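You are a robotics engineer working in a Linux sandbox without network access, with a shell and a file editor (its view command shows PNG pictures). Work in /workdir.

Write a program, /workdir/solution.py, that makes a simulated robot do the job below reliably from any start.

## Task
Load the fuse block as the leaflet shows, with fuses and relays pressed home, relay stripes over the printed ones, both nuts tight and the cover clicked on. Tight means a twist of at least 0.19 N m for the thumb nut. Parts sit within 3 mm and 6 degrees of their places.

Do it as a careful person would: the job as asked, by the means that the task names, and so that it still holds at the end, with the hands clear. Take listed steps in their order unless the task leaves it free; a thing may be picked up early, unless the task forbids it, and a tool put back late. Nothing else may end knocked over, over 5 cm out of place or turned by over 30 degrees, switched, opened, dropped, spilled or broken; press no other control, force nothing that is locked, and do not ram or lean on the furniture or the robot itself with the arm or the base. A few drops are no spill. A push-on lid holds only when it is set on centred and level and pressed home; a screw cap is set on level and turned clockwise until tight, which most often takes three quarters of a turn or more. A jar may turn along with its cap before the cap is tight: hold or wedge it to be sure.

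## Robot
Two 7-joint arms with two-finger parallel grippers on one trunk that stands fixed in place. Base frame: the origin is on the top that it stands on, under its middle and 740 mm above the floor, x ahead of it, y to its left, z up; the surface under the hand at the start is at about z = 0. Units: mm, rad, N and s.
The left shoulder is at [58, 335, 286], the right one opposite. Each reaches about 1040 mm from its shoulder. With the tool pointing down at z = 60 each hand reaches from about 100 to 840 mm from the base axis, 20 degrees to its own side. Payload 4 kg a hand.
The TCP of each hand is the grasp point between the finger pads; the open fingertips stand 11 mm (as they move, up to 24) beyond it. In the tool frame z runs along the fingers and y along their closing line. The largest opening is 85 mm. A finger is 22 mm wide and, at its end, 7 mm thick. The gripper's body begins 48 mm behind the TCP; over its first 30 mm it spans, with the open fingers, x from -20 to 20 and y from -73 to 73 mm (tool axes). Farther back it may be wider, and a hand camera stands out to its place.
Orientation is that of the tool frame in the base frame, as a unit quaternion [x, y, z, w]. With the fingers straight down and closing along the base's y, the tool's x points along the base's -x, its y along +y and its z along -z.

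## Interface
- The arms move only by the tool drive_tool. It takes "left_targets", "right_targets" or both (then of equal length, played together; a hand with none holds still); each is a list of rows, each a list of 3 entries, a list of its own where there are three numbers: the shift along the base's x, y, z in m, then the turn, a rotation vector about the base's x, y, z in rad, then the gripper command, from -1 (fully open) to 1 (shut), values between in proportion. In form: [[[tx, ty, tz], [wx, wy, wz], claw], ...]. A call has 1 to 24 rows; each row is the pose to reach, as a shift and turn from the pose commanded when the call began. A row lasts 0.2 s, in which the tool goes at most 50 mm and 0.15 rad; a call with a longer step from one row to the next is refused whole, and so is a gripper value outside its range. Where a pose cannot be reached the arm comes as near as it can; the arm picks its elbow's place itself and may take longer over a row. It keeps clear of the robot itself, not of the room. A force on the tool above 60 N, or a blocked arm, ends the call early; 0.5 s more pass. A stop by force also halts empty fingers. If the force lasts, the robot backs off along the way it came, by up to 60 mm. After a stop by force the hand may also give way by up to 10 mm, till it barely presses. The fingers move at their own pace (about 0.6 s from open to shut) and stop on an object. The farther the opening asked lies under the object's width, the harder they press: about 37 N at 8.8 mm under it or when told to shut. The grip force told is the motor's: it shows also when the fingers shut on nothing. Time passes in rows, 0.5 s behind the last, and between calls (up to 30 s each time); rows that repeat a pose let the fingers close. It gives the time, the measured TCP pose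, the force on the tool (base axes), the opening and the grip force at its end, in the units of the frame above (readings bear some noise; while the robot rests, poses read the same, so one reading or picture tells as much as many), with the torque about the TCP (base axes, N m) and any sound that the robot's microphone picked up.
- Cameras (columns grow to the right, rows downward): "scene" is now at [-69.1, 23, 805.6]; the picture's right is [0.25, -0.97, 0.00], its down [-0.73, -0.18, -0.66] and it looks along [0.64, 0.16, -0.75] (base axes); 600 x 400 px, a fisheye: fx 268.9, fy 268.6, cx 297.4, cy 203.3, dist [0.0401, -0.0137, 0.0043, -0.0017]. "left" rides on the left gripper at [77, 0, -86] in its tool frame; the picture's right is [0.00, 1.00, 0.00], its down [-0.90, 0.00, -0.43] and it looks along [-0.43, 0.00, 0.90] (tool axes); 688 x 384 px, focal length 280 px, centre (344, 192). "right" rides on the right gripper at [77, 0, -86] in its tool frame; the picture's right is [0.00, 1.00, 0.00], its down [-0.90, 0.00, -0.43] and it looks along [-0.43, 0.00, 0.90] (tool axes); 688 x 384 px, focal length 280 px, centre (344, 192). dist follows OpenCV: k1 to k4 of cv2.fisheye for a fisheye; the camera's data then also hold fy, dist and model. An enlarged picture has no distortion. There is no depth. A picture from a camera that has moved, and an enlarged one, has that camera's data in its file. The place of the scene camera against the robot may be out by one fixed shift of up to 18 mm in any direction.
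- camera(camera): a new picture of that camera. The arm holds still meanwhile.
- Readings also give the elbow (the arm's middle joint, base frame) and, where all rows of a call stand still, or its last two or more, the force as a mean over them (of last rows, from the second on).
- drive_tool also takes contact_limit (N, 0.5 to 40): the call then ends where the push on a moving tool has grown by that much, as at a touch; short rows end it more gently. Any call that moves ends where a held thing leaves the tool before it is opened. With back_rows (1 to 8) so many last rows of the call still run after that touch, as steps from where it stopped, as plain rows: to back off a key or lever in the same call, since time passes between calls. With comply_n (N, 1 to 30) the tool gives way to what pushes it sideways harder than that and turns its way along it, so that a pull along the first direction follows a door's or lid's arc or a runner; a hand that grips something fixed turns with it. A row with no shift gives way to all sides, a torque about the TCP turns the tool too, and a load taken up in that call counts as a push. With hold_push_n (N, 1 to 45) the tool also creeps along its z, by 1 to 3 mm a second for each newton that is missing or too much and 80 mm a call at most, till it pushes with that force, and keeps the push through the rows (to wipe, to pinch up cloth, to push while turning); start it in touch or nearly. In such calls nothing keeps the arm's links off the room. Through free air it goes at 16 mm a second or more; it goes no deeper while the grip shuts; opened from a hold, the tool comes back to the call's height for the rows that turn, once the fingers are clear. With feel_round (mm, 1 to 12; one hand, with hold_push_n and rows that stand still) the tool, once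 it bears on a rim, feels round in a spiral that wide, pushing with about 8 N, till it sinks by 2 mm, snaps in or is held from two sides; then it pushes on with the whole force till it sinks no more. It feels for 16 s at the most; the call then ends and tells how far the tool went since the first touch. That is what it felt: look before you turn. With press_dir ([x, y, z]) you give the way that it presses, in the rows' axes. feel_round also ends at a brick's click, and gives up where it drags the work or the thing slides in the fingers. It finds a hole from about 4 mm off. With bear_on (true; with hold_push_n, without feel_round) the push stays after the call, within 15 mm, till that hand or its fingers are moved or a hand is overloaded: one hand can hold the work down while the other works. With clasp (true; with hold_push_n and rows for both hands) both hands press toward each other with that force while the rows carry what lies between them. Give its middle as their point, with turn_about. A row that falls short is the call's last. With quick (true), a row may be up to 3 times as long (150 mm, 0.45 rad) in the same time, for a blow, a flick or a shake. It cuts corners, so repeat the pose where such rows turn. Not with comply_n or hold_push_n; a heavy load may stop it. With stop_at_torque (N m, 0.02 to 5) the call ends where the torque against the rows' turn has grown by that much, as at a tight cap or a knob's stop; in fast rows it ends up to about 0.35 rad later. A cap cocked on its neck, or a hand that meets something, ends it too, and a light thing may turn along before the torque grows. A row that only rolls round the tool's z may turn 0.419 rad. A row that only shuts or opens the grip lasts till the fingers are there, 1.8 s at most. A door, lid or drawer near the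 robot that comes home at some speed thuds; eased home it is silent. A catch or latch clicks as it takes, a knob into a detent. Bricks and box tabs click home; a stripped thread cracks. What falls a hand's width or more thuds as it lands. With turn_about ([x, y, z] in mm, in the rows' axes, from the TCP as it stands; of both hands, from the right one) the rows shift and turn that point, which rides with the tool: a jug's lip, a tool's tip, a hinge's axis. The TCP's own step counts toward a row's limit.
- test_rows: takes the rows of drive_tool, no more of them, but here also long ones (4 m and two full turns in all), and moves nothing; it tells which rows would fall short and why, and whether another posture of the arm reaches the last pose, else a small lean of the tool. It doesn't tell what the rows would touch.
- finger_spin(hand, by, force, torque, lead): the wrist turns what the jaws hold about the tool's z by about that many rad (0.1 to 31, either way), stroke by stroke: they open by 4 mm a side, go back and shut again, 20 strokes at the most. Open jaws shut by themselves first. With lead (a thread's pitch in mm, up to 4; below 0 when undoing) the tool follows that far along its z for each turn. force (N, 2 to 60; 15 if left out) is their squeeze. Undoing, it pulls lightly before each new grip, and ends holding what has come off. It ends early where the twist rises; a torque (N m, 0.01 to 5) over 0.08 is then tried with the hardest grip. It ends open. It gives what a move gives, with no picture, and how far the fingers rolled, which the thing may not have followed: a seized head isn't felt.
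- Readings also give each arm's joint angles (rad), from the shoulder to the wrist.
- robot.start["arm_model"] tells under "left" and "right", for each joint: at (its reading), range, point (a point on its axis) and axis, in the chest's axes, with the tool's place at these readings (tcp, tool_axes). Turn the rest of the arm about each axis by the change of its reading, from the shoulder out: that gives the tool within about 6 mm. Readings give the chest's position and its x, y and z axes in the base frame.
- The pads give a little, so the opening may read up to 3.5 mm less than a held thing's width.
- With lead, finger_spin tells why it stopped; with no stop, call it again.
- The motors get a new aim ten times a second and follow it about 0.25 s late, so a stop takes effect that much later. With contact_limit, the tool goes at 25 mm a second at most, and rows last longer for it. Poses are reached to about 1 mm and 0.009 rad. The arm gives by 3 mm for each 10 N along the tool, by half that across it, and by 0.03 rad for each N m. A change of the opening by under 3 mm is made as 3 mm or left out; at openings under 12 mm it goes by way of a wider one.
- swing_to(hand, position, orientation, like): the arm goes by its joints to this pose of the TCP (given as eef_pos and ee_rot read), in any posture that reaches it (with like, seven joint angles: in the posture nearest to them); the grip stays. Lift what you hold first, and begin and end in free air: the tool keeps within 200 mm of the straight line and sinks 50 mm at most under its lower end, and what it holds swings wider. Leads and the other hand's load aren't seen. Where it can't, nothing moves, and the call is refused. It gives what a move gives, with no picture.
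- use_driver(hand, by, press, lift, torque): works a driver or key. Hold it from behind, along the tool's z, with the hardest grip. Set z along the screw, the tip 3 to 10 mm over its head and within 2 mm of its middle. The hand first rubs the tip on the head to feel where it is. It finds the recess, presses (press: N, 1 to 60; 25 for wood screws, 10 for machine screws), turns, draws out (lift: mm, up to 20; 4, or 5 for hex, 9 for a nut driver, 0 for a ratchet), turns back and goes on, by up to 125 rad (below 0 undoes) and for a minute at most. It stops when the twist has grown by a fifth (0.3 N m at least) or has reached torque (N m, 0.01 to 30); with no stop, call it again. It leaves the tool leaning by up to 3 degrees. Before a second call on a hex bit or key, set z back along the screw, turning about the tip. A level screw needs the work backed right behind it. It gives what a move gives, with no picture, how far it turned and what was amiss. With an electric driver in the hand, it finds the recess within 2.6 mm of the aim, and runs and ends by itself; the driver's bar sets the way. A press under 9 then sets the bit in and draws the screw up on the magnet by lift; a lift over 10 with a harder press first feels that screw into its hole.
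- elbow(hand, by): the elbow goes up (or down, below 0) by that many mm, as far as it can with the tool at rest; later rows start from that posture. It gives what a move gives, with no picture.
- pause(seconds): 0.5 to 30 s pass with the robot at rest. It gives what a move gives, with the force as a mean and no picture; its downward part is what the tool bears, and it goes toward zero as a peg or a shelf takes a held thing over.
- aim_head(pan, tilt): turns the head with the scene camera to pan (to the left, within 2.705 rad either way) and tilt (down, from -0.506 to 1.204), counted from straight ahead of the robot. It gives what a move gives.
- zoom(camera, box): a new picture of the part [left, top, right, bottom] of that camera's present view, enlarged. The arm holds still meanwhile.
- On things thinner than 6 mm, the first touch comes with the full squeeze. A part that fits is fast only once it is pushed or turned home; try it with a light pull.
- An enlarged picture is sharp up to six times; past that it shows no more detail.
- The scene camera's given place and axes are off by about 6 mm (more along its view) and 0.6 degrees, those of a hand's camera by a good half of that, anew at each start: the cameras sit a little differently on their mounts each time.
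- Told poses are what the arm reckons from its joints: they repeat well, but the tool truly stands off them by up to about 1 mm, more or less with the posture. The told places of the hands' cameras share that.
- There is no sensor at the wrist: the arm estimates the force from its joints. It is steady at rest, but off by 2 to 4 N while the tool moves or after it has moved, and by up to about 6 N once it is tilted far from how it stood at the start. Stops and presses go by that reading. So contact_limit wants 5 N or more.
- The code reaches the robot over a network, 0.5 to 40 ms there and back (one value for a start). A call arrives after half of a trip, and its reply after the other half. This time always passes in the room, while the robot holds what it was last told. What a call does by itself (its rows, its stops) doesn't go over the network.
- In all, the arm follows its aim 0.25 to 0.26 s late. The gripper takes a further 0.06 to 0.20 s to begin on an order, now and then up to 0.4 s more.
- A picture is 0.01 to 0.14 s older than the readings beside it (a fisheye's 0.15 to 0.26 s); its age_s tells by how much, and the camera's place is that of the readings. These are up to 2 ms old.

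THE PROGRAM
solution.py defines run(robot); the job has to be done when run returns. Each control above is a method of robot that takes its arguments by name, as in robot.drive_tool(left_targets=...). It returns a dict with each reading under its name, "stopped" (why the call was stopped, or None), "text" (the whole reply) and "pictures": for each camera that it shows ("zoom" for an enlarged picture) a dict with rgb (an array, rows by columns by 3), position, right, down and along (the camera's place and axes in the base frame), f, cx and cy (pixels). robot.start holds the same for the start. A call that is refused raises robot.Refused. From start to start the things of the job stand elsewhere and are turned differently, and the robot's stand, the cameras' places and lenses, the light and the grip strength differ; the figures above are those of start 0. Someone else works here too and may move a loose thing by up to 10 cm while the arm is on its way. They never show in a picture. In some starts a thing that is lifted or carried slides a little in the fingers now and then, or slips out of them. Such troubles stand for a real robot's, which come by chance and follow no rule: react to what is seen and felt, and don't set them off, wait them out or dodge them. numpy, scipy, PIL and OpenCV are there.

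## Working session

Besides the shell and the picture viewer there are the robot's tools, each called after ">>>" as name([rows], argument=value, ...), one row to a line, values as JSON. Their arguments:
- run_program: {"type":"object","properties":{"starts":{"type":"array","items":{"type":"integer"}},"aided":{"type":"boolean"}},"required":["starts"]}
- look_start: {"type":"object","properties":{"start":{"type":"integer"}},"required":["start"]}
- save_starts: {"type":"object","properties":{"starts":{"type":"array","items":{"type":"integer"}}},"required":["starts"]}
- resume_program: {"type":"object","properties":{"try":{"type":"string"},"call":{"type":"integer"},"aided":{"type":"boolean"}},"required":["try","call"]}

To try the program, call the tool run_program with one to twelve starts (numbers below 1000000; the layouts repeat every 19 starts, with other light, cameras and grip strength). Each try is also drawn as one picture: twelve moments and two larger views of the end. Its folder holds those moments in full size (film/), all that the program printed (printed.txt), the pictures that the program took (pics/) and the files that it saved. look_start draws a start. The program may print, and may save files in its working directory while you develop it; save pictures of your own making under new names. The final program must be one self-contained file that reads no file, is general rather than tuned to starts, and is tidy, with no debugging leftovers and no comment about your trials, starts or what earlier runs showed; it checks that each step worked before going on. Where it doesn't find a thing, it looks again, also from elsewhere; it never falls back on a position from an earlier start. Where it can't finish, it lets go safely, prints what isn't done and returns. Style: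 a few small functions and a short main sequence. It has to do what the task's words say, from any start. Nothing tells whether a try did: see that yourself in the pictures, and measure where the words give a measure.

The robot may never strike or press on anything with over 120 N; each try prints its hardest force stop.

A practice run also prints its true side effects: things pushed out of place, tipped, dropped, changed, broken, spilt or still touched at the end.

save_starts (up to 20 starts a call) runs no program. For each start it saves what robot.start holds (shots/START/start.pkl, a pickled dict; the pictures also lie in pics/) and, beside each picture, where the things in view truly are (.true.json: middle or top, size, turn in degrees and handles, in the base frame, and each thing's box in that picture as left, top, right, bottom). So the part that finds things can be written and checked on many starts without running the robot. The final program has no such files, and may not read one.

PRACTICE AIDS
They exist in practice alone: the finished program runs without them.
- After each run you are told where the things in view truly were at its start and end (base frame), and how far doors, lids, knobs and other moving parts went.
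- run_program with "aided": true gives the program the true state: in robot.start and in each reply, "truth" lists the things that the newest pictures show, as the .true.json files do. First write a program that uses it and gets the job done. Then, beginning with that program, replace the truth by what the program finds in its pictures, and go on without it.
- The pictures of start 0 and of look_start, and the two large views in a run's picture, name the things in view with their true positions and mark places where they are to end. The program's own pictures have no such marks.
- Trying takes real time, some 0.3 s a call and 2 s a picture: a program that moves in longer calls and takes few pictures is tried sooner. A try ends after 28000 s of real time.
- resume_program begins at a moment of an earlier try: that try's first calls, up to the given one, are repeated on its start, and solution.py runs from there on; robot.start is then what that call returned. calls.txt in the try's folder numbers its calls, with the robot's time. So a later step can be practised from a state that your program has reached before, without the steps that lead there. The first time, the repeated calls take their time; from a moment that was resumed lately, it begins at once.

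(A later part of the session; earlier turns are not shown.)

View /workdir/runs/056_start115/film.png

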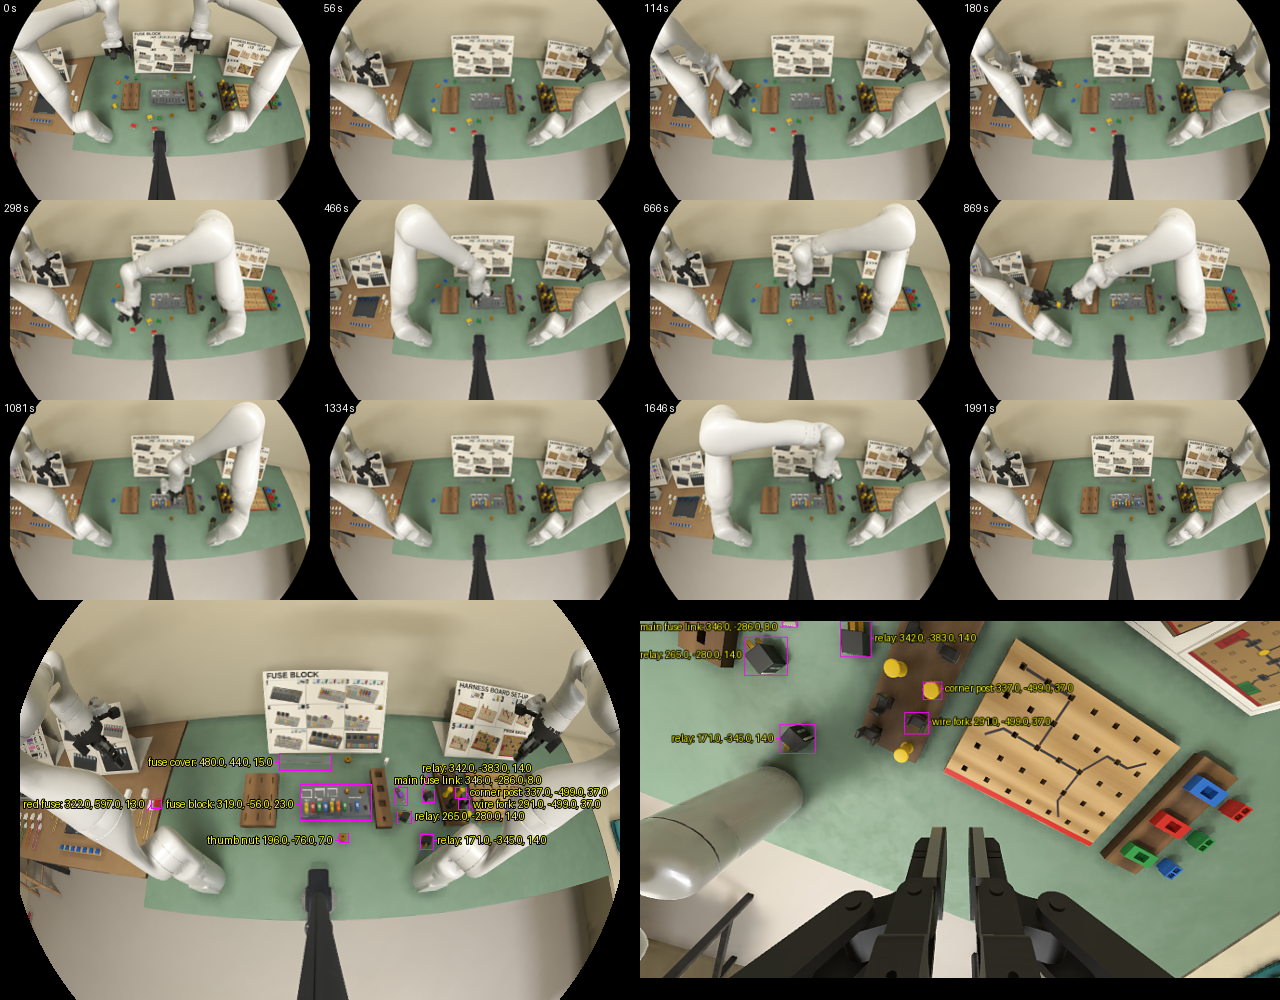

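```bash
cd /workdir && cat src/70_plan.py
```

```text
# ---------------------------------------------------------------- choosing grips

Grip = namedtuple("Grip", "tool width")               # the tool's pose in the part's frame
Plan = namedtuple("Plan", "arm pose grip margin landing sighting")
STROKE = 26.0                                         # degrees either way that keep the fingers off the link
FINGER = 11.0                                         # half the width of a finger


def upward(pose):
    """The part's axis that points up."""
    index = np.abs(pose[2, :3]).argmax()
    return np.eye(3)[index] * np.sign(pose[2, index])


def pinch(kind, up, across, flip, lean=0.0, shared=False):
    """A grip from above. A shared one leaves the part's top end, or the cover's middle, to the other hand."""
    along, sine = np.cross(across, up), np.sin(lean * DEG)
    heights, sides = kind.corners @ up, kind.corners @ across
    level = kind.tips if up[2] > 0 else (kind.solids[0].corners @ up).max() - (10 if up[2] else 14)
    level = max(level, heights.min() + 1 + FINGER * abs(sine))
    centre = kind.middle
    if shared:
        centre = 55 * flip * along if kind is COVER else Z * (max(kind.tips - FINGER, 0) - 4)
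    offset = centre @ along - np.clip(16 * sine, -8.5, 8.5)
    tip = up * level + across * (sides.min() + sides.max()) / 2 + along * offset
    z = -up * np.cos(lean * DEG) - along * sine
    return Grip(frame(tip - z * fingertip(np.ptp(sides)), z, flip * along), np.ptp(sides))


def poke(point, lean, azimuth, roll):
    """The pose in which the shut fingertips touch the point, leaning toward the azimuth (degrees)."""
    out = heading(azimuth * DEG)
    tool = frame(point, -out * np.sin(lean * DEG) - Z * np.cos(lean * DEG), out) @ spin(roll)
    tips = place(tool, list(product((-FINGER, FINGER), (-7, 7), [fingertip(0)])))
    return shift(*point - tips[tips[:, 2] < tips[:, 2].min() + 1].mean(0)) @ tool


def laden(kind, grip):
    """Balls that fill the open hand and the part in it."""
    return np.vstack([hand_balls(min(grip.width + 12, 85)), balls(place(inverse(grip.tool), kind.corners), 0)])


def seating(bench, arm, step, grip):
    """The turn on its seat at which the arm can seat a part in this grip, or None. A short way there is best."""
    options = []
    for angle in step.kind.turns:
        tool = bench.block @ step.seat @ spin(angle) @ grip.tool
        if angle % 180 == 0 and arm.reaches(tool, laden(step.kind, grip)):
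            roll = abs(arm.kinematics.solve(tool)[6])
            options.append((roll > 2.8 or not arm.close_to(tool), roll, angle))
    return min(options)[2] if options else None


def free_spots(bench, near, radius):
    """Points on the table: first the near ones with so much bare table all round, then tighter or outer ones."""
    points = Grid((80, -500), (560, 520), 30).points(0).reshape(-1, 3)
    lack, out = np.maximum([radius - BENCH_MAP.read(bench.space, points), np.abs(points[:, 1]) - 330], 0)
    return points[np.argsort(length(points - near) + 30 * lack + 3 * out)]


def takes(bench, arm, step, giver):
    """The arm's grips for seating a part that it gets from the giver's grip, the better view first."""
    grips = [pinch(step.kind, Z, Y, flip) for flip in (1, -1)]
    grips.sort(key=lambda grip: -grip.tool[:3, 0] @ giver[:3, 2])
    return [grip for grip in grips if seating(bench, arm, step, grip) is not None]


def meeting(bench, arm, step, grip, near):
    """A pose of the part, over bare table if it can be, at which the other hand can take it.

    The hands meet in a V, or head on and higher up if the part lay upside down.
    """
    camera, fingers = grip.tool[:3, 0], grip.tool[:3, 2]
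    down, height = (-camera, 220) if fingers[2] > 0.5 else (fingers - Z, 130)
    hands, points = frame(np.zeros(3), down, fingers + Z), free_spots(bench, near, 60)
    for take in takes(bench, arm.other, step, grip.tool):
        for point, angle in product([*points[:60:2], *points[60::5]], (0, 30, -30)):
            pose = frame(point + height * Z, -Z, heading((angle - 90 * arm.side) * DEG)) @ inverse(hands)
            joints = arm.posture(pose @ grip.tool, laden(step.kind, grip))
            if joints is not None and all(
                    arm.other.posture(pose @ shift(z=back) @ take.tool, hand_balls(take.width + 14), joints)
                    is not None for back in (0, 50)):
                return pose
    return None


def direct_grips(kind, pose):
    """Grips that lead to the seat without putting the part down, each with the part's pose."""
    up = upward(pose)
    if up[2] > 0:
        return [(pose @ spin(angle), pinch(kind, up, Y, flip))
                for angle in kind.turns if angle < 180 for flip in (1, -1)]
    across = np.cross(X, up) if kind is COVER else X if up[2] else np.cross(Z, up)
    if across[0] or kind.tips >= FINGER:
        return [(pose, pinch(kind, up, across, flip, shared=True)) for flip in (1, -1)]
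    return []


def leads_on(bench, arm, step, pose, grip):
    """Whether the arm can take the part so, and it or the other arm can then seat it."""
    key = arm.name, grip.tool.round(2).tobytes()
    if key not in bench.answers:
        way = seating(bench, arm, step, grip) if upward(pose)[2] > 0 else meeting(bench, arm, step, grip, pose[:3, 3])
        bench.answers[key] = way is not None
    return bench.answers[key] and arm.reaches(pose @ grip.tool, laden(step.kind, grip))


def landing(bench, arm, step, pose, grip):
    """A pose on bare table where the arm can put the part for a better grip, or None."""
    kind, shape = step.kind, laden(step.kind, grip)
    for point, angle in product(free_spots(bench, pose[:3, 3], 50)[:120:2], range(0, 360, 45)):
        spot = resting(kind.solids, upward(pose), point, angle)
        low = np.array([ball[:3] for ball in moved(spot @ grip.tool, shape) if ball[2] - ball[3] < 50])
        if BENCH_MAP.read(bench.space, low).min() > 20 and arm.reaches(spot @ grip.tool, shape) and any(
                leads_on(bench, taker, step, *each) for taker in bench.arms for each in direct_grips(kind, spot)):
            return spot
    return None


def catches(bench, tool, width, opening):
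    """Whether the fingers would meet a part on the block, while open or as they shut."""
    points = [(x, side * y, fingertip(width) - back) for x in np.linspace(-FINGER, FINGER, 5) for side in (-1, 1)
              for y in (width / 2 - 3, opening / 2, opening / 2 + 7) for back in (0, 4, 10, 18)]
    return bench.depth(place(tool, points), bench.parts()) > 1.2


def crowding(kind, sighting, tool, opening):
    """The area of other things under the open fingers."""
    top = sighting.top
    taken = (top.layer("bare") < 0.01).astype(np.uint8)
    own, fingers = np.zeros_like(taken), np.zeros_like(taken)
    for solid in kind.solids:
        paint(own, top.shadow(solid, sighting.pose), 1)
    for side in (-1, 1):
        corners = place(tool, [(x, side * (opening / 2 + y), fingertip(opening) - back)
                               for x in (-FINGER, FINGER) for y, back in ((0, 0), (8, 0), (14, 12), (18, 22))])
        corners = corners[corners[:, 2] < max(corners[:, 2].min() + 11, 28)]
        paint(fingers, cv2.convexHull(top.grid.pixels(corners).astype(np.float32))[:, 0], 1)
    return (taken & fingers & (1 - cv2.dilate(own, np.ones((5, 5))))).sum() * top.grid.cell ** 2


def untried(bench, tool):
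    """Whether the fingers have not failed in this pose before, either way round."""
    apart = [gap(tool @ spin(angle), other) for other in bench.blocked for angle in (0, 180)]
    return all(distance > 8 or angle > 0.2 for distance, angle in apart)


def nearest_arms(bench, sighting):
    return sorted(bench.arms, key=lambda arm: length(sighting.pose[:3, 3] - arm.kinematics.foot))


def plans(bench, step, sighting, tolerance):
    """Ways to take the part, best first: straight to its seat, or by way of a better place."""
    kind, up, arms = step.kind, upward(sighting.pose), nearest_arms(bench, sighting)

    def roomy(options):
        for (pose, grip), margin in product(options, (6, 3)):
            tool, opening = pose @ grip.tool, grip.width + 2 * margin
            if opening < 85 and untried(bench, tool) and not catches(bench, tool, grip.width, opening) and (
                    sighting.level or crowding(kind, sighting, tool, opening) <= tolerance):
                yield pose, grip, margin

    for arm, (pose, grip, margin) in product(arms, roomy(direct_grips(kind, sighting.pose))):
        if leads_on(bench, arm, step, pose, grip):
            yield Plan(arm, pose, grip, margin, None, sighting)
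    for lean in (0, 15, -15, 30, -30, 45, -45):
        options = [(sighting.pose, pinch(kind, up, across, flip, lean)) for across in (Y, X, Z)
                   if across @ up == 0 and (across[2] == 0 or abs(lean) < 20) for flip in (1, -1)]
        for arm, (pose, grip, margin) in product(arms, roomy(options)):
            if arm.reaches(pose @ grip.tool, laden(kind, grip)):
                spot = landing(bench, arm, step, pose, grip)
                if spot is not None:
                    yield Plan(arm, pose, grip, margin, spot, sighting)


def drags(bench, kind, sighting):
    """Ways to slide a hemmed-in part out to barer table, under the shut fingertips.

    There are none for a part that is stuck in a rack, or for the cover with its open side up.
    """
    pose, shape, patch = sighting.pose, hand_balls(0), square(np.zeros(3), 1, 0.1).points(0)
    if 0 < sighting.level < 15 or (kind is COVER and upward(pose)[2] < 0):
        return
    crown = np.append(place(pose, kind.middle)[:2], place(pose, kind.solids[0].corners)[:, 2].max())
    spine = crown + np.outer((-1, 0, 1), pose[:3, 0]) * max(kind.size / 2 - 35, 0)

    def bareness(move, radius):
        points = spine[:, None] + move + radius * patch[length(patch) < 1]
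        return np.any([top.grid.read(top.layer("bare"), points) > 0.01 for top in (sighting.top, bench.top)], 0).mean()

    def merit(move):
        aloof = min(ramp(length(crown + move - arm.kinematics.foot), 90, 150) for arm in bench.arms)
        return 0.5 * aloof + bareness(move, 45) + sum(bareness(share * move, 20) for share in (0.4, 0.7, 1))

    moves = sorted((60 * heading(angle * DEG) for angle in range(0, 360, 20)), key=merit, reverse=True)
    for lean, arm, azimuth, roll in product((0, 20, 35, 45), nearest_arms(bench, sighting),
                                            range(0, 360, 30), (0, 180, 90, 270)):
        tool = poke(crown, lean, azimuth, roll)
        if untried(bench, tool) and arm.reaches(tool, shape):
            for move in moves[:4]:
                if arm.reaches(shift(*move) @ tool, shape):
                    yield Plan(arm, pose, Grip(inverse(pose) @ tool, 0), 0, shift(*move) @ pose, sighting)


def choose(bench, step):
    """A plan for fetching the step's part: with the fingers well clear of other things, if it can be."""
    loose = sum(each.kind is step.kind and each not in bench.placed for stage in STAGES for each in stage)
    seen = []
    for sighting in islice(sightings(bench, step.kind), loose):
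        seen.append(sighting)
        for plan in plans(bench, step, sighting, 15):
            return plan
        if sighting.level:
            break
    for tolerance, sighting in product((60, None, 150, 400), seen[::-1]):
        for plan in plans(bench, step, sighting, tolerance) if tolerance else drags(bench, step.kind, sighting):
            return plan
    bench.blocked.clear()
    raise Trouble("the part cannot be taken" if seen else "the part is not in sight")


def on_nut(step, flip, angle=0.0, lift=0.0):
    """The tool's pose for turning a nut, in the block's frame. It is set off a little from the link's body."""
    away = np.sign(step.seat[0, 3] - np.mean(STUDS, 0)[0])
    return step.seat @ spin(angle) @ shift(3 * away, 0, lift - NUT.tips) @ pinch(NUT, Z, Y, flip).tool


def teamwork(bench, step):
    """The arm that is to turn a nut, its flip, and the pose in which the other hand holds the block down."""
    for arm, flip in product(sorted(bench.arms, key=lambda arm: -arm.side * bench.block[1, 0]), (-1, 1)):
        strokes = [arm.posture(bench.block @ on_nut(step, flip, angle, lift), hand_balls(36))
                   for angle, lift in ((-STROKE - 5, 0), (0, 0), (STROKE + 5, 0), (0, 70))]
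        if any(joints is None for joints in strokes) or np.ptp(strokes, axis=0).max() > 1.5:
            continue
        for lean, azimuth, roll in product((30, 15), (180, 140, 220), (0, 180, 90, 270)):
            hold = bench.block @ poke(np.array([*SOCKETS[0], 57]), lean, azimuth, roll)
            if all(arm.other.posture(pose, hand_balls(0) + (0, 0, 0, 10), joints) is not None
                   for joints in strokes for pose in (shift(z=-10) @ hold, shift(z=50) @ hold)):
                return arm, flip, hold
    raise Trouble("the nut is out of reach")
```

```bash
cd /workdir && cat src/60_bench.py
```

```text
# ---------------------------------------------------------------- the bench

BENCH_MAP = Grid((-60, -620), (720, 620), 1.5)
LEAFLET = np.array([146, 0, 266])                     # from a leaflet's foot to its top
PERCHES = (9, 22, 45)                                 # levels of a part stuck in a rack, lying on one, or on others
Sighting = namedtuple("Sighting", "pose top level trust")    # a trust under 1 leaves a doubt


class Bench:
    """The robot, and what it knows of the bench."""

    def __init__(self, robot):
        readings = dict(robot.start)
        self.robot, self.arms = robot, [Arm(robot, name, readings) for name in ("left", "right")]
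        self.arms[0].other, self.arms[1].other = self.arms[::-1]
        self.gains, self.offset = white_balance(robot.start["pictures"]["scene"]["rgb"]), np.zeros(3)
        self.seated, self.placed, self.blocked, self.lost, self.room = [], {}, [], [], []
        self.block = self.off_limits = self.top = self.space = self.answers = None
        robot.aim_head(pan=0, tilt=1.1)
        picture = robot.camera(camera="scene")["pictures"]["scene"]
        self.boxes = [fisheye_box(picture, list(product((-20, 300, 660), sides, [0])))
                      for sides in ((-30, 600), (-600, 30))]

    def parts(self, but=None):
        """The solids of the parts on the block, in its frame."""
        return [solid for step in self.placed if step is not but for solid in step.showing]

    def loaded(self, but=None):
        return screens_of(self.parts(but), self.block)

    def lookalikes(self, kind):
        return [(solid, pose) for solid, pose in self.loaded() if solid.colour == kind.colour]

    def depth(self, points, solids):
        """How deep the points reach into solids that are given in the block's frame."""
        spheres = balls(place(inverse(self.block), points), 0)
        return max((-solid.distance(spheres) for solid in solids), default=-np.inf)

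    def park(self):
        for arm in self.arms:
            with suppress(Trouble):
                arm.park()
        for arm in self.arms:
            arm.park()

    def survey(self):
        """Maps the table with the head camera. Gives the block as that camera sees it."""
        self.park()
        pictures = [self.robot.zoom(camera="scene", box=each)["pictures"]["zoom"] for each in self.boxes]
        views = [View({**each, "position": each["position"] + self.offset}, self.gains) for each in pictures]
        self.find_furniture(views)
        seen = self.find_block(views)
        self.block = levelled(seen)
        self.top = self.top_view(views, BENCH_MAP, self.loaded())
        bare = (self.top.blur(self.top.layer("bare"), 7) > 0.1).astype(np.uint8)
        self.space, self.answers = cv2.distanceTransform(bare, cv2.DIST_L2, 3) * BENCH_MAP.cell, {}
        note_survey(self, views)  #dev
        return seen

    def find_block(self, views):
        solids = BLOCK + self.parts()
        if self.block is not None:
            pose, quality = self.search_block(solids, views, self.block, 110, range(-12, 13, 4))
            note("find", quality)  #dev
            if quality > 0.45:
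                return pose
        pose, quality = self.search_block(solids, views, shift(320), 420, range(0, 360, 5))
        if quality < 0.35:
            raise Trouble("the block is not in sight")
        return pose

    def search_block(self, solids, views, guess, reach, angles, screens=()):
        """The block's pose and the quality of its fit."""
        top = self.top_view(views, square(guess[:3, 3], reach + 140, 2.0), screens, level=20)
        best = top.search(solids, [guess @ spin(angle) for angle in angles], reach)[0].pose
        return fit_block(solids, views, best, screens, np.zeros(3), 8)

    def find_furniture(self, views):
        """Finds the green table, the wall behind it, and the white leaflets that lean back to the wall."""
        self.off_limits, self.room = np.zeros(BENCH_MAP.shape, bool), []
        top, x = self.top_view(views, BENCH_MAP), BENCH_MAP.points(0)[..., 0]
        green = opened(top.blur(top.layer("table"), 5) > 0.1, (13, 13))
        wall = np.percentile((joined(green, x < 450) * x).max(1), 75) - 6
        white = opened(top.layer("white") > 0.1, (3, 3)) & (x > wall - 280) & (x < wall - 15)
        rims = white & joined(top.blur(white, 19) > 0.001, x > wall - 50)
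        leaflets = opened(np.maximum.accumulate(rims, 1) & (x < wall), (41, 21))
        table = np.zeros(BENCH_MAP.shape, np.uint8)
        paint(table, cv2.convexHull(np.argwhere(green)[:, ::-1].astype(np.float32))[:, 0], 1)
        table[[0, -1]] = table[:, 0] = 0
        self.off_limits, self.room = (table == 0) | (x > wall - 40), [box(None, 200, 4000, -800, 2000, wall + 100)]
        for contour in cv2.findContours(leaflets.astype(np.uint8), cv2.RETR_EXTERNAL, cv2.CHAIN_APPROX_SIMPLE)[0]:
            base = [BENCH_MAP.point(cell) + side * Y for cell in cv2.convexHull(contour)[:, 0] for side in (-12, 12)]
            self.room.append(Solid(None, [foot + up * LEAFLET for foot in base for up in (0, 1)]))
        for arm in self.arms:
            arm.room = self.room

    def top_view(self, views, grid, screens=(), level=6):
        """A top view in which the robot, the furniture and the screens are blanked out."""
        top, points = TopView(views, grid, level), grid.points(level)
        blank = BENCH_MAP.read(self.off_limits, points).astype(np.uint8)
        for solid, pose in screens:
            paint(blank, top.shadow(solid, pose), 1)
        for solid in self.room[1:]:
            blank |= solid.hides(top.eye, points.reshape(-1, 3), 3).reshape(grid.shape)
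        columns, limbs, _ = zip(*(arm.kinematics.body(arm.joints, arm.shape) for arm in self.arms))
        top.hide((blank > 0) | top.behind(np.vstack([MAST_FOOT, *columns, np.vstack(limbs) + (0, 0, 0, 14)])))
        return top

    def calibrate(self):
        """Finds each camera's error on its mount, from the block."""
        seen = self.survey()
        blocks = []
        for arm in self.arms:
            middle, sightings = place(self.block, (0, 0, 20)), []
            for angle, slant in ((-115, 25), (0, 25), (115, 25), (60, 5), (-60, 5), (180, 15)):
                side = bearing(middle - arm.kinematics.foot) + angle * DEG
                spot = arm.viewpoint(middle, 250, (slant, 40), side)
                if spot is not None and len(sightings) < 4:
                    arm.travel(spot)
                    view = arm.look(middle, 190)
                    pose, quality = self.search_block(BLOCK, [view], self.block, 45, (-3, 0, 3), arm.fingers())
                    note("calibration view", arm.name, quality)  #dev
                    sightings += [(view, pose)] * int(quality > 0.6)
            if len(sightings) < 3:
                raise Trouble("the hand cameras could not be calibrated")
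            arm.correction, block = calibrate(sightings)
            blocks.append(block[:3, 3])
            arm.park()
        self.offset += np.mean(blocks, 0) - seen[:3, 3]
        self.block[:3, 3] = np.mean(blocks, 0)
        note("calibrated", blocks, self.offset)  #dev


def fisheye_box(picture, points):
    """The part of the head camera's picture that holds these points."""
    q = View(picture).local(points)
    pixels = unit(q[:, :2]) * np.arctan2(length(q[:, :2]), q[:, 2])[:, None] * picture["f"]
    return (np.append(pixels.min(0), pixels.max(0)) + (picture["cx"], picture["cy"]) * 2).tolist()


def opened(mask, size):
    """The mask without its parts that are smaller than so many rows and columns."""
    return cv2.morphologyEx(mask.astype(np.uint8), cv2.MORPH_OPEN, np.ones(size)) > 0


def joined(mask, region):
    """Those parts of the mask that reach into the region."""
    labels = cv2.connectedComponents(mask.astype(np.uint8))[1]
    return np.isin(labels, labels[mask & region])


def levelled(pose):
    return shift(*pose[:2, 3]) @ turn(Z * bearing(pose[:, 0]))


def fit_block(solids, views, guess, screens, about, depth=3):
    axes = shift(*place(guess, about))
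    pose, _ = fit(solids, guess, views, (3, 3, depth, 0.5, 0.5, 1.5), axes, screens, step=4)
    return fit(solids, pose, views, (1, 1, depth / 3, 0.3, 0.3, 0.4), axes, screens, step=4)


# ---------------------------------------------------------------- finding loose parts

def lying(kind, point, fineness):
    """The poses in which a part may lie at the point, turned by so many mm at its rim."""
    angles = np.arange(0, 360, 2 * fineness / kind.size / DEG)
    return [resting(kind.solids, up, point, angle) for up in kind.rests for angle in angles]


def spots(kind, top):
    """Where the top view may show a part of this kind, likeliest first."""
    colour, clear = top.layer(kind.colour) + 0.5 * top.seen, 0.5 + top.blur(top.layer("table") > 0, 60)
    response = (top.blur(colour, kind.size / 5 + 6) - top.blur(colour, 3 * kind.size)) * clear
    found = []
    for _ in range(16):
        _, peak, _, cell = cv2.minMaxLoc(response)
        if peak < 0.22:
            break
        cv2.circle(response, cell, int(0.8 * kind.size / top.grid.cell), 0, -1)
        match = top.search(kind.solids, lying(kind, top.grid.point(cell), 9), 0.35 * kind.size)[0]
        point = place(match.pose, kind.middle) * (1, 1, 0)
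        if (match.share > 0.1 or peak > 0.5) and all(length(point - other) > 15 for _, other in found):
            found.append((match.score * clear[cell[::-1]], point))
    found.sort(key=lambda each: -each[0])
    note("spots", *["%d@%d,%d" % (m[0], *m[1][:2]) for m in found[:8]])  #dev
    return [point for _, point in found[:7]]


def look_at(bench, point, distance, span, slant=5):
    """Brings the best placed hand camera over the point. Gives the arm and its view."""
    arms = sorted(bench.arms, key=lambda arm: abs(length(point - arm.kinematics.foot) - 380))
    for aside, arm in product((0, 50), arms):
        spot = arm.viewpoint(point + aside * unit(point - arm.kinematics.foot), distance, (slant, 20, 35, 5, -20))
        if spot is not None:
            with suppress(Trouble):
                arm.other.park()
                arm.width = 85
                arm.travel(spot)
                return arm, arm.look(point, span)
    return None, None


def recognise(kind, view, top, point):
    """The part's likeliest matches on the point's level, best first, each with the quality of its fit."""
    spread = (1.5, 1.5, 3, 2, 2, 200 / kind.size) if point[2] else (1.5, 1.5, 0.3, 0.5, 0.5, 200 / kind.size)
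    matches, fits = top.search(kind.solids, lying(kind, point, 3.5), 15 + kind.size / 4), []
    for up in kind.rests:
        alike = [each for each in matches if upward(each.pose) @ up > 0]
        for match in [alike[0], next(each for each in alike if gap(each.pose, alike[0].pose)[1] > 1)]:
            if match.score >= min(0.75 * matches[0].score, matches[0].score):
                pose, quality = fit(kind.solids, match.pose, [view], spread)
                fits.append((top.search(kind.solids, [pose], 0)[0], quality))
    return sorted(fits, key=lambda each: -each[0].score * each[1])


def locate(bench, kind, guesses, views, top):
    """The best match in two views, and the quality of its fit. The part may lean, but not be sunk in the block."""
    core, screens = (kind.solids[0].corners + kind.middle) / 2, screens_of(BLOCK[:2], bench.block)

    def best(poses):
        fits = [measure(kind, pose, views, (3, 3, 5, 6, 6, 200 / kind.size), None, screens) for pose in poses]
        return max(((top.search(kind.solids, [pose], 0)[0],
                     quality * (bench.depth(place(pose, core), BLOCK[:2] + bench.parts()) < 0))
                    for pose, quality in fits),
                   key=lambda each: each[0].score * each[1] * np.abs(each[0].pose[2, :3]).max() ** 4)

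    pose = best(guesses)[0].pose
    middle = shift(*place(pose, kind.middle))
    return best([pose] + [middle @ turn(heading(angle * DEG) * lean * DEG) @ inverse(middle) @ pose
                          for angle in range(0, 360, 45) for lean in (15, 30)])


def examine(bench, kind, point, slant):
    """Looks for a part near the point, from two sides unless it lies flat in the open. Gives a sighting or None."""
    arm, view = look_at(bench, point, 210 + kind.size / 2, 100 + kind.size, slant)
    if arm is None:
        return None
    top = bench.top_view([view], square(point, 70 + kind.size / 2), arm.fingers() + bench.lookalikes(kind))
    fits = recognise(kind, view, top, point)[:3]
    match, quality = fits[0]
    middle, good = place(match.pose, kind.middle), 0.78 if kind is NUT else 0.7
    in_open = top.grid.read(top.blur(top.layer("table") > 0, 1.8 * kind.size), middle) > 0.35
    note_fit("examine", kind, match.pose, view, quality, match.score, match.share, in_open)  #dev
    alone = 1.6 / max(top.excess(kind.solids[0], match.pose), 1) if kind.colour in FUSE else 1
    if in_open and alone >= 1 and quality > good and match.share > (0.1 if quality > 0.8 else 0.55):
        return Sighting(match.pose, top, 0, 1)
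    perches = [middle + (view.eye - middle) * level / view.eye[2] for level in PERCHES]
    fits += [recognise(kind, view, top, np.append(perch[:2], level))[0] for perch, level in zip(perches, PERCHES)]
    guesses = [each.pose for each, _ in fits if each.share > 0.25]
    if not guesses:
        return None
    arm.step_aside()
    match, quality = locate(bench, kind, guesses, [view, arm.look(middle, 100 + kind.size)], top)
    level = place(match.pose, kind.corners)[:, 2].min()
    trust = min((quality + 0.15 * in_open * (kind is not NUT)) / good, (match.share + 0.2 * in_open) / 0.5, alone)
    note_fit("located", kind, match.pose, view, quality, match.score, match.share, level, trust, match.pose[2, :3])  #dev
    return Sighting(match.pose, top, level if level > 6 else 0, trust) if trust > 0.75 and level > -8 else None


def searches(bench, kind):
    """Top views to search, each with the slant for close looks.

    First comes the place where a part was lost, then the head's view, then the hands' as they
    sweep. A slanting look escapes glare, and it alone tells which way up a nut lies.
    """
    def sweep(points, half, slant):
        for point in points:
            arm, view = look_at(bench, point, 330, 1.75 * half, slant)
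            if arm is not None:
                yield bench.top_view([view], square(point, half, 1.5), arm.fingers() + bench.lookalikes(kind)), slant

    slant, lost, bench.lost = 25 if kind is NUT else 5, bench.lost, []
    yield from sweep(lost, 120, 25)
    yield from ((bench.top, slant), (bench.top, 30))
    seen = bench.top.blur(bench.top.seen | bench.off_limits, 200)
    points = sorted((np.array([x, y, 0]) for x in (170, 420) for y in (-460, -230, 0, 230, 460)),
                    key=lambda point: BENCH_MAP.read(seen, point))
    yield from sweep(points, 260, slant)
    yield from sweep(points, 260, 35)


def sightings(bench, kind):
    """The loose parts of a kind, as they are found; doubtful ones come last."""
    tried, found, doubtful = [], [], []
    for top, slant in searches(bench, kind):
        for point in spots(kind, top):
            if all(length(point - other) > 15 for other in found + [at for at, how in tried if how == slant]):
                tried.append((point, slant))
                sighting = examine(bench, kind, point, slant)
                if sighting and sighting.trust < 1:
                    doubtful.append(sighting)
                elif sighting and all(length(sighting.pose[:2, 3] - other[:2]) > 15 for other in found):
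                    found += [point, sighting.pose[:3, 3] * (1, 1, 0)]
                    yield sighting
    yield from sorted(doubtful, key=lambda sighting: -sighting.trust)
```

View /workdir/runs/056_start118/film.png

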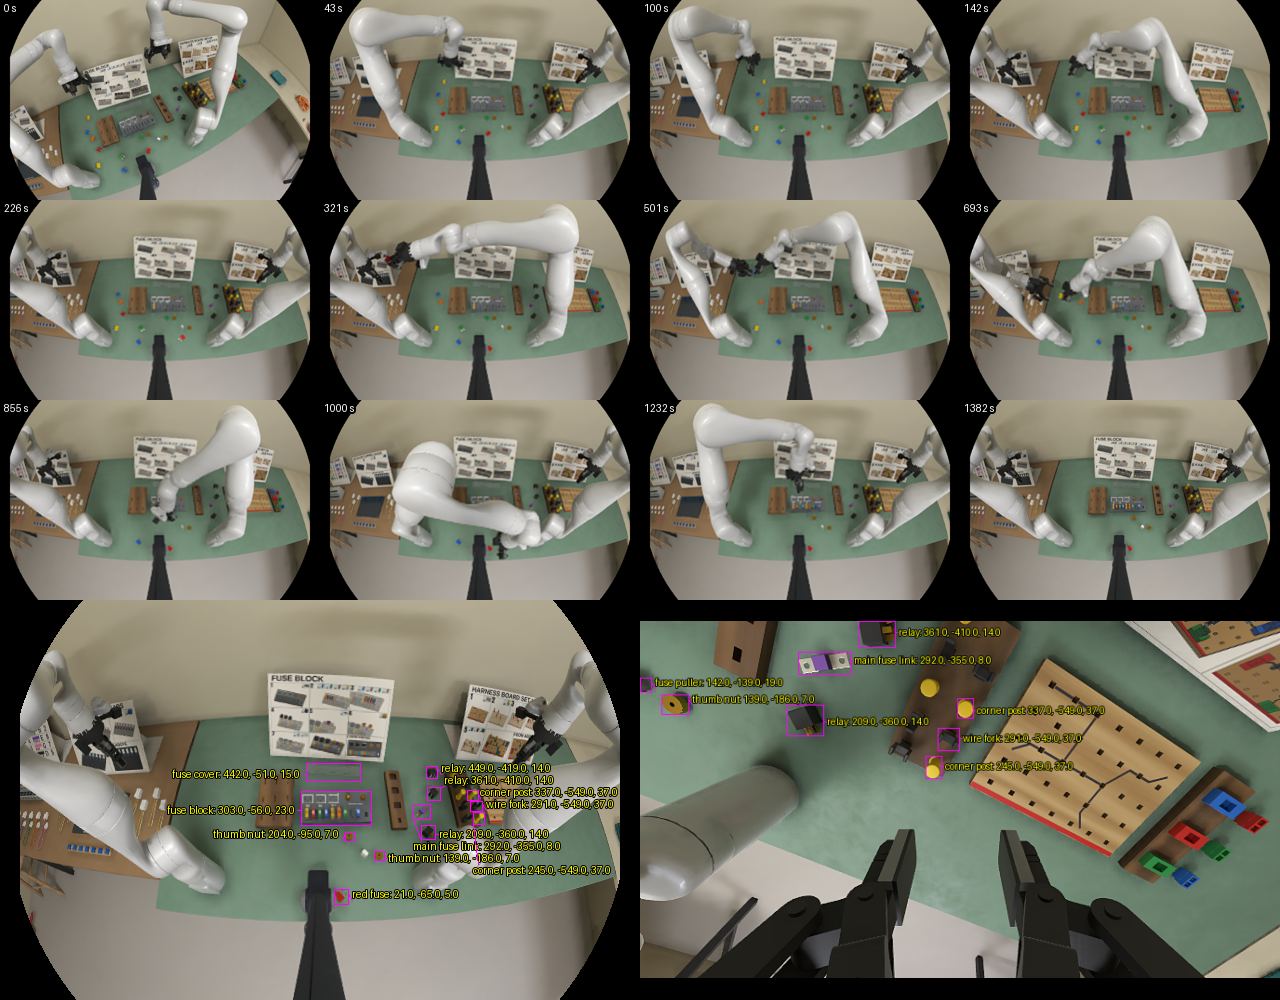

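View /workdir/runs/056_start113/film.png

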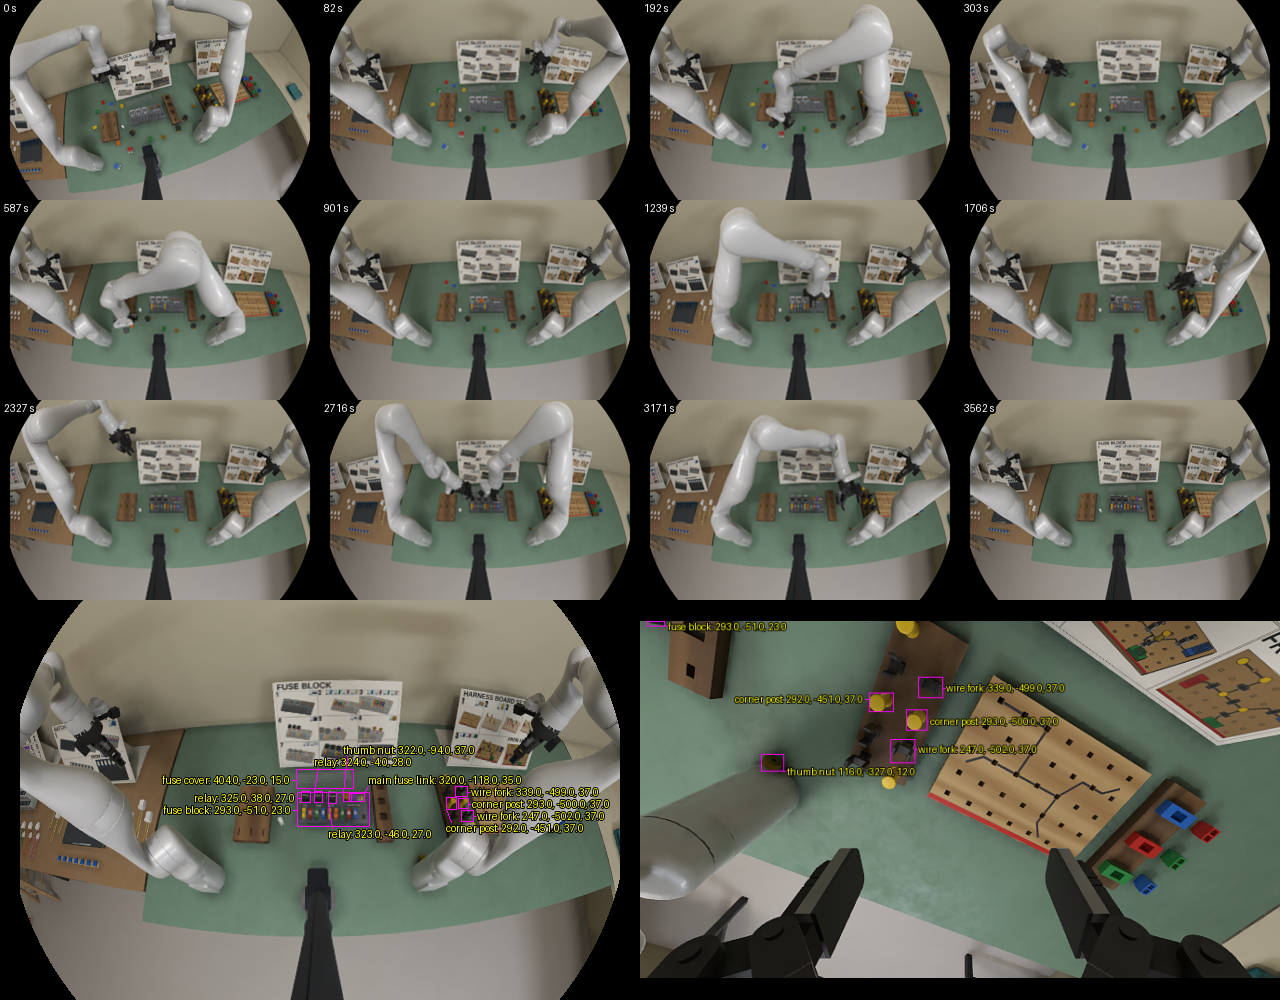

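```bash
cd /workdir && cat src/50_arm.py; ls -t dev | head -50
```

```text
# ---------------------------------------------------------------- arms

CAMERA = frame((77, 0, -86), (-0.43, 0, 0.903), Y)    # in the tool frame
PICTURE, FOCAL = np.array([688.0, 384.0]), 280.0
WRIST = 310.0                                         # from the wrist joint to the TCP
ARM_GAP = 24.0                                        # what the robot keeps free round an arm
BERTH = 85.0                                          # what a swinging hand keeps from the wall and the leaflets
CRUISE = 105.0                                        # a height above all that stands on the table
HAND_BODY = np.array([(0, 0, -72, 30), (0, 0, -105, 42), (0, 0, -150, 44), (0, 0, -200, 46), (0, 0, -255, 48),
                      (83, 0, -98, 23), (-43, 0, -108, 26), (60, 25, -162, 27), (60, -25, -162, 27)], float)


def fingertip(opening):
    """How far the fingertips stand beyond the TCP."""
    return np.sqrt(57.15 ** 2 - (min(opening, 85) / 2 - 4.9) ** 2) - 32.6


def finger_solids(opening):
    """The two fingers, in the tool frame."""
    half, tip = opening / 2, fingertip(opening)
    levels = [(11, 7, 0), (11, 15, 12), (13, 22, 40), (19, 40, 70)]
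    return [Solid(None, [(i * x, side * (half + y), tip - back) for x, outer, back in part
                         for i in (-1, 1) for y in (1.5, outer)])
            for side in (-1, 1) for part in (levels[:3], levels[2:])]


def hand_balls(opening):
    """Balls (x, y, z, radius) that fill the hand, in the tool frame."""
    half, tip = opening / 2, fingertip(opening)
    links = [(0, side * y, z, r) for side in (1, -1) for y, z, r in (
        (half + 3, tip - 8, 5), (half + 8, tip - 42, 14), (half * 0.7 + 26, tip - 56, 14),
        (half * 0.3 + 46, -62, 15))]
    return np.vstack([links, HAND_BODY])


def balls(points, radius):
    return np.column_stack([points, np.full(len(points), float(radius))])


def moved(pose, spheres):
    return np.column_stack([place(pose, spheres[:, :3]), spheres[:, 3]])


def separation(some, others):
    return (cdist(some[:, :3], others[:, :3]) - some[:, 3:] - others[:, 3]).min()


def lowest(spheres):
    return (spheres[:, 2] - spheres[:, 3]).min()


MAST_FOOT = np.array([(0, 0, 20, 52), (0, 0, 65, 42), (50, 0, 103, 31), (10, 0, 100, 34), (-40, 0, 100, 34)])
MAST = np.vstack([MAST_FOOT, balls(np.linspace((0, 0, 120), (-90, 0, 720), 20), 25), (-80, 0, 790, 100)])


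class Kinematics:
    """Forward and inverse kinematics of one arm, from the robot's own arm model."""

    def __init__(self, start, name):
        model = start["arm_model"][name]
        chest = frame(start["chest position"], start["chest axes"][2], np.array(start["chest axes"][0]))
        self.zero, self.range = np.array(model["at"]), np.array(model["range"])
        self.points = place(chest, model["point"])
        self.axes = unit(np.array(model["axis"]) @ chest[:3, :3].T)
        self.tool = chest @ frame(model["tcp"], model["tool_axes"][2], np.array(model["tool_axes"][0]))
        self.foot = self.points[0] * (1, 1, 0)
        self.shoulder = self.foot + Z * self.points[1, 2]

    def forward(self, joints):
        """The tool's pose, and each joint's point and axis."""
        chain, points, axes = np.eye(4), [], []
        for point, axis, angle in zip(self.points, self.axes, joints - self.zero):
            points.append(chain[:3, :3] @ point + chain[:3, 3])
            axes.append(chain[:3, :3] @ axis)
            link = turn(axis * angle)
            link[:3, 3] = point - link[:3, :3] @ point
            chain = chain @ link
        return chain @ self.tool, np.array(points), np.array(axes)

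    def solve(self, pose):
        """Joint angles for a tool pose with the elbow up, or None."""
        out = pose[:3, 3] - WRIST * pose[:3, 2] - self.shoulder
        if not 250 < length(out) < 722:
            return None
        joints, free = np.array([self.axes[0, 2] * bearing(out), 0.5, 0, 1.7, 0, 1, 0]), [0, 1, 3, 4, 5, 6]
        for _ in range(30):
            tool, points, axes = self.forward(joints)
            error = np.append((pose[:3, 3] - tool[:3, 3]) / 300, rotation_between(tool, pose))
            if np.abs(error).max() < 5e-4:
                return self.within_range(joints)
            jacobian = np.vstack([np.cross(axes, tool[:3, 3] - points).T / 300, axes.T])[:, free]
            step = jacobian.T @ np.linalg.solve(jacobian @ jacobian.T + 1e-3 * np.eye(6), error)
            joints[free] += step * min(1, 0.6 / np.abs(step).max())
        return None

    def within_range(self, joints):
        if joints[5] < 0:
            joints = joints * (1, 1, 1, 1, 1, -1, 1) + (0, 0, 0, 0, np.pi, 0, np.pi)
        joints = (joints + np.pi) % (2 * np.pi) - np.pi
        fits = (joints > self.range[:, 0] + 0.04).all() and (joints < self.range[:, 1] - 0.04).all()
        return joints if fits and joints[3] > 0 and joints[5] > 0.15 else None

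    def body(self, joints, hand):
        """Balls that fill the column, the limbs and the hand."""
        tool, points, _ = self.forward(joints)
        column = balls(np.linspace(self.foot, self.shoulder, 9), 48)
        limbs = balls(np.vstack(np.linspace(points[[1, 3]], points[[3, 5]], 8)), 55)
        return column, limbs, moved(tool, hand)


class Hand:
    """Drives one hand along lines and takes its pictures."""

    def __init__(self, robot, name, readings):
        self.robot, self.name, self.readings = robot, name, readings
        self.aim, self.width, self.correction, self.clicks = self.pose, 85.0, np.eye(4), 0
        self.gains = white_balance(robot.start["pictures"][name]["rgb"])

    def reading(self, key):
        return np.array(self.readings[f"{self.name}_{key}"], float)

    @property
    def pose(self):
        return shift(*self.reading("eef_pos")) @ turn(Rotation.from_quat(self.reading("ee_rot")).as_rotvec())

    @property
    def opening(self):
        return float(self.reading("opening"))

    def fingers(self):
        return [(solid, self.pose) for solid in finger_solids(self.opening)]

    def call(self, control, **arguments):
        try:
            reply = getattr(self.robot, control)(**arguments)
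        except self.robot.Refused as refusal:
            raise Refusal(str(refusal)) from refusal
        self.readings.update(reply)
        self.clicks += any("heard" in line and ("snap" in line or "click" in line)
                           for line in reply["text"].splitlines())
        note_call(self, control, reply)  #dev
        return reply

    def play(self, poses, **options):
        """Runs through the poses, a row each. Gives the reply of the last call."""
        claw = float(np.clip(1 - self.width / 42.5, -1, 1))
        for first in range(0, len(poses), 24):
            part = poses[first:first + 24]
            rows = [[((pose - self.aim)[:3, 3] / 1000).round(5).tolist(),
                     rotation_between(self.aim, pose).tolist(), claw] for pose in part]
            reply = self.call("drive_tool", **{self.name + "_targets": rows}, **options)
            distance, angle = gap(part[-1], self.pose)
            if reply["stopped"] or distance > 35 or angle > 0.08:
                self.aim = self.pose
                if reply["stopped"] and not options:
                    raise Trouble(reply["stopped"])
                break
            unloaded = length(self.reading("ft_force")) < 6 and gap(self.aim, part[-1])[0] > 12
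            self.aim = blend(part[-1], self.pose, 0.3 if unloaded else 0)
        return reply

    def line(self, target, step=30.0, swing=0.12, rest=0, **options):
        """A straight move, in rows of at most step mm and swing rad."""
        distance, angle = gap(self.aim, target)
        count = int(max(distance / step, angle / swing)) + 1
        poses = [blend(self.aim, target, (i + 1) / count) for i in range(count)]
        return self.play(poses + [target] * rest, **options)

    def go(self, pose):
        """A straight move that has to arrive."""
        self.line(pose)
        if gap(self.pose, pose)[0] > 6:
            raise Trouble("the arm fell short")

    def swing(self, pose, joints):
        reply = self.call("swing_to", hand=self.name, position=pose[:3, 3].tolist(), like=joints.tolist(),
                          orientation=Rotation.from_matrix(pose[:3, :3]).as_quat().tolist())
        self.aim = self.pose if reply["stopped"] or gap(pose, self.pose)[0] > 3 else pose
        if gap(pose, self.pose)[0] > 3 or np.abs(joints - self.reading("joint angles")).max() > 0.3: note("swing off", pose[:3, 3], self.pose[:3, 3], joints, self.reading("joint angles"))  #dev
        if reply["stopped"] or gap(pose, self.pose)[0] > 20:
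            raise Trouble(reply["stopped"] or "the arm fell short")

    def push(self, force, rows=2, **options):
        """Pushes along the fingers for so many rows."""
        self.play([self.aim] * rows, hold_push_n=force, **options)
        self.aim = self.pose

    def grip(self, width):
        """Sets the fingers and gives the opening that they come to."""
        self.width = min(width, 85.0)
        self.play([self.aim] * 3)
        return self.opening

    def look(self, point, span):
        """An enlarged picture about the point, some span mm high."""
        q = place(inverse(self.pose @ CAMERA), point)
        half = PICTURE / 2 / np.clip(PICTURE[1] * q[2] / FOCAL / span, 1.0, 6.0)
        middle = np.clip(PICTURE / 2 + FOCAL * q[:2] / q[2], half, PICTURE - half)
        reply = self.call("zoom", camera=self.name, box=np.append(middle - half, middle + half).tolist())
        return View(reply["pictures"]["zoom"], self.gains, self.correction)


class Arm(Hand):
    """A hand that also finds clear ways over the bench."""

    def __init__(self, robot, name, readings):
        super().__init__(robot, name, readings)
        self.kinematics, self.side = Kinematics(robot.start, name), 1 if name == "left" else -1
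        self.other, self.room, self.load = None, [], np.zeros((0, 4))
        self.parking = frame((300, self.side * 560, 320), -Z, heading(-0.5 * self.side))
        self.parked = self.kinematics.solve(self.parking)

    @property
    def joints(self):
        return self.reading("joint angles")

    @property
    def shape(self):
        return np.vstack([hand_balls(self.opening), self.load])

    @property
    def holding(self):
        return len(self.load) > 0 and self.opening > self.width + 5

    def leeway(self, spheres):
        """How far the balls are from the wall and the leaflets."""
        return min((solid.distance(spheres) for solid in self.room), default=np.inf)

    def clearance(self, joints, shape, rival):
        """The least gap to the room, to its own column and to the other arm in the rival posture."""
        column, limbs, hand = self.kinematics.body(joints, shape)
        *its_arm, its_hand = self.other.kinematics.body(rival, hand_balls(self.other.opening))
        own = np.vstack([limbs, hand])
        return min(separation(own, MAST), separation(hand, column) - 14, separation(hand, its_hand),
                   separation(own, np.vstack(its_arm)) - ARM_GAP, separation(limbs, its_hand) - ARM_GAP,
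                   self.leeway(own))

    def posture(self, pose, shape, rival=None):
        """Joint angles for the pose, or None if it is out of reach or in the way of something."""
        joints = self.kinematics.solve(pose)
        rival = self.other.parked if rival is None else rival
        return joints if joints is not None and self.clearance(joints, shape, rival) > 4 else None

    def reaches(self, pose, shape):
        """Whether it can come down to the pose from above, with only the fingers near the table."""
        return lowest(moved(pose, HAND_BODY)) > 35 and all(
            self.posture(each, shape) is not None for each in (pose, raised(pose, shape)))

    def route(self, goal):
        """Joint angles that lead from here to the goal's, high over the table and clear of all."""
        shape, ends, rival = self.shape, np.array([self.joints, goal]), self.other.joints
        least = min(20, *(self.clearance(joints, shape, rival) - 2 for joints in ends))
        hands = [self.kinematics.body(joints, shape)[2] for joints in ends]
        floor, leeways = min(CRUISE, *map(lowest, hands)) - 15, np.array([self.leeway(hand) for hand in hands])

        def clear(joints):
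            hand = self.kinematics.body(joints, shape)[2]
            berth = min(BERTH, *(leeways - 5 + 120 * length((joints - ends)[:, :4])))
            return lowest(hand) > floor and self.leeway(hand) > berth and self.clearance(joints, shape, rival) > least

        for between in detours(ends):
            if all(self.kinematics.within_range(joints) is not None and clear(joints) for joints in between):
                stops = [ends[0], *between, goal]
                if all(clear(joints) for joints in joint_path(stops, 0.05)):
                    return joint_path(stops, np.array([1, 1, 1.5, 1, 1.5, 1.5, 7]))
        raise Trouble("no clear way")

    def travel(self, pose):
        """Goes to the pose: straight up, on by the joints, and straight down."""
        goal = self.kinematics.solve(raised(pose, self.shape))
        if goal is None:
            raise Trouble("out of reach")
        if lowest(moved(self.pose, self.shape)) < CRUISE - 8:
            self.line(raised(self.aim, self.shape), step=20)
        for joints in self.route(goal):
            try:
                self.swing(self.kinematics.forward(joints)[0], joints)
            except Refusal:
                note("swing refused")  #dev
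                for between in joint_path([self.joints, joints], 0.2):
                    self.line(self.kinematics.forward(between)[0])
        self.go(pose)

    def close_to(self, pose):
        """Whether the pose is near, with a clear and smooth way to it on the higher of the two levels."""
        distance, angle = gap(self.aim, pose)
        if distance > 240 or angle > 1.6:
            return False
        ends = [shift(z=max(self.aim[2, 3], pose[2, 3]) - each[2, 3]) @ each for each in (self.aim, pose)]
        postures = [self.posture(blend(*ends, share), self.shape) for share in np.linspace(0, 1, 9)]
        return all(each is not None for each in postures) and np.abs(np.diff(postures, axis=0)).max() < 0.4

    def carry(self, pose):
        """Takes the load up to the pose: straight over if it is close, else by the high way."""
        if pose[2, 3] < self.aim[2, 3] or not self.close_to(pose):
            return self.travel(pose)
        self.line(shift(z=(pose - self.aim)[2, 3]) @ self.aim, step=15)
        self.line(pose, step=20)

    def park(self):
        if gap(self.pose, self.parking)[0] > 10:
            self.travel(self.parking)

    def step_aside(self):
        """Shifts the camera for a second view, away from its own side if it can."""
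        for angle in (180, 135, 225, 90, 270, 45, 315, 0):
            pose = nudged(self.aim, 70 * heading(bearing(self.aim[:, 0]) + angle * DEG) + 10 * Z)
            joints = self.posture(pose, self.shape + (0, 0, 0, 10))
            if joints is not None and np.abs(joints - self.joints).max() < 0.6:
                return self.line(pose)

    def viewpoint(self, target, distance, slants, side=None):
        """A pose from which the camera sees the target: near to this posture, or from that side."""
        for slant in slants:
            options = []
            for azimuth in np.arange(0, 360, 30) * DEG:
                back = heading(azimuth) * np.sin(slant * DEG) + Z * np.cos(slant * DEG)
                pose = frame(target + distance * back, -back, np.cross(heading(azimuth), Z)) @ inverse(CAMERA)
                joints = self.posture(pose, self.shape + (0, 0, 0, 10))
                if joints is not None:
                    cost = length(joints - self.joints) if side is None else -np.cos(azimuth - side)
                    options.append((cost, azimuth, pose))
            if options:
                return min(options)[2]
        return None


def raised(pose, shape, height=CRUISE):
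    """The pose, lifted till all of the hand is at that height at least."""
    return shift(z=max(0.0, height - lowest(moved(pose, shape)))) @ pose


def detours(ends):
    """Postures to go by between two ends: none, then higher ones, then ever farther ones at random."""
    yield []
    chance = np.random.default_rng(0)
    for size in np.linspace(0.15, 0.8, 200):
        up = size * np.array([0, -1, 0, 0, 0, 1, 0])
        aside = chance.normal(size=7) * (1, 0.5, 0, 1, 0, 0.5, 0) * (size - 0.15) * 2
        near = ends + up + aside
        yield from (near[:1], near[1:], near)


def joint_path(stops, step):
    """Postures along the stops, without the first, at most a step apart."""
    return np.vstack([np.linspace(a, b, int(np.abs((b - a) / step).max()) + 2)[1:]
                      for a, b in zip(stops, stops[1:])])


gates.py
_stick.py
t67.py
t66.py
t63.py
t62.py
t60.py
t65.py
_cover.py
t64.py
_emb.py
t61.py
_jam.py
t53.py
t52.py
t51.py
t50.py
t49.py
t48.py
t47.py
t46.py
t45.py
t44.py
t43.py
_stress.py
_odd.py
t42.py
t41.py
t40.py
t39.py
touch2.py
t37.py
t38.py
t33.py
t36.py
t32.py
t35.py
t34.py
res2.py
t31.py
t30.py
t29.py
off.py
src_b041
inhand.py
slips.py
picks.py
strokes.py
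t28.py
t27.py
```

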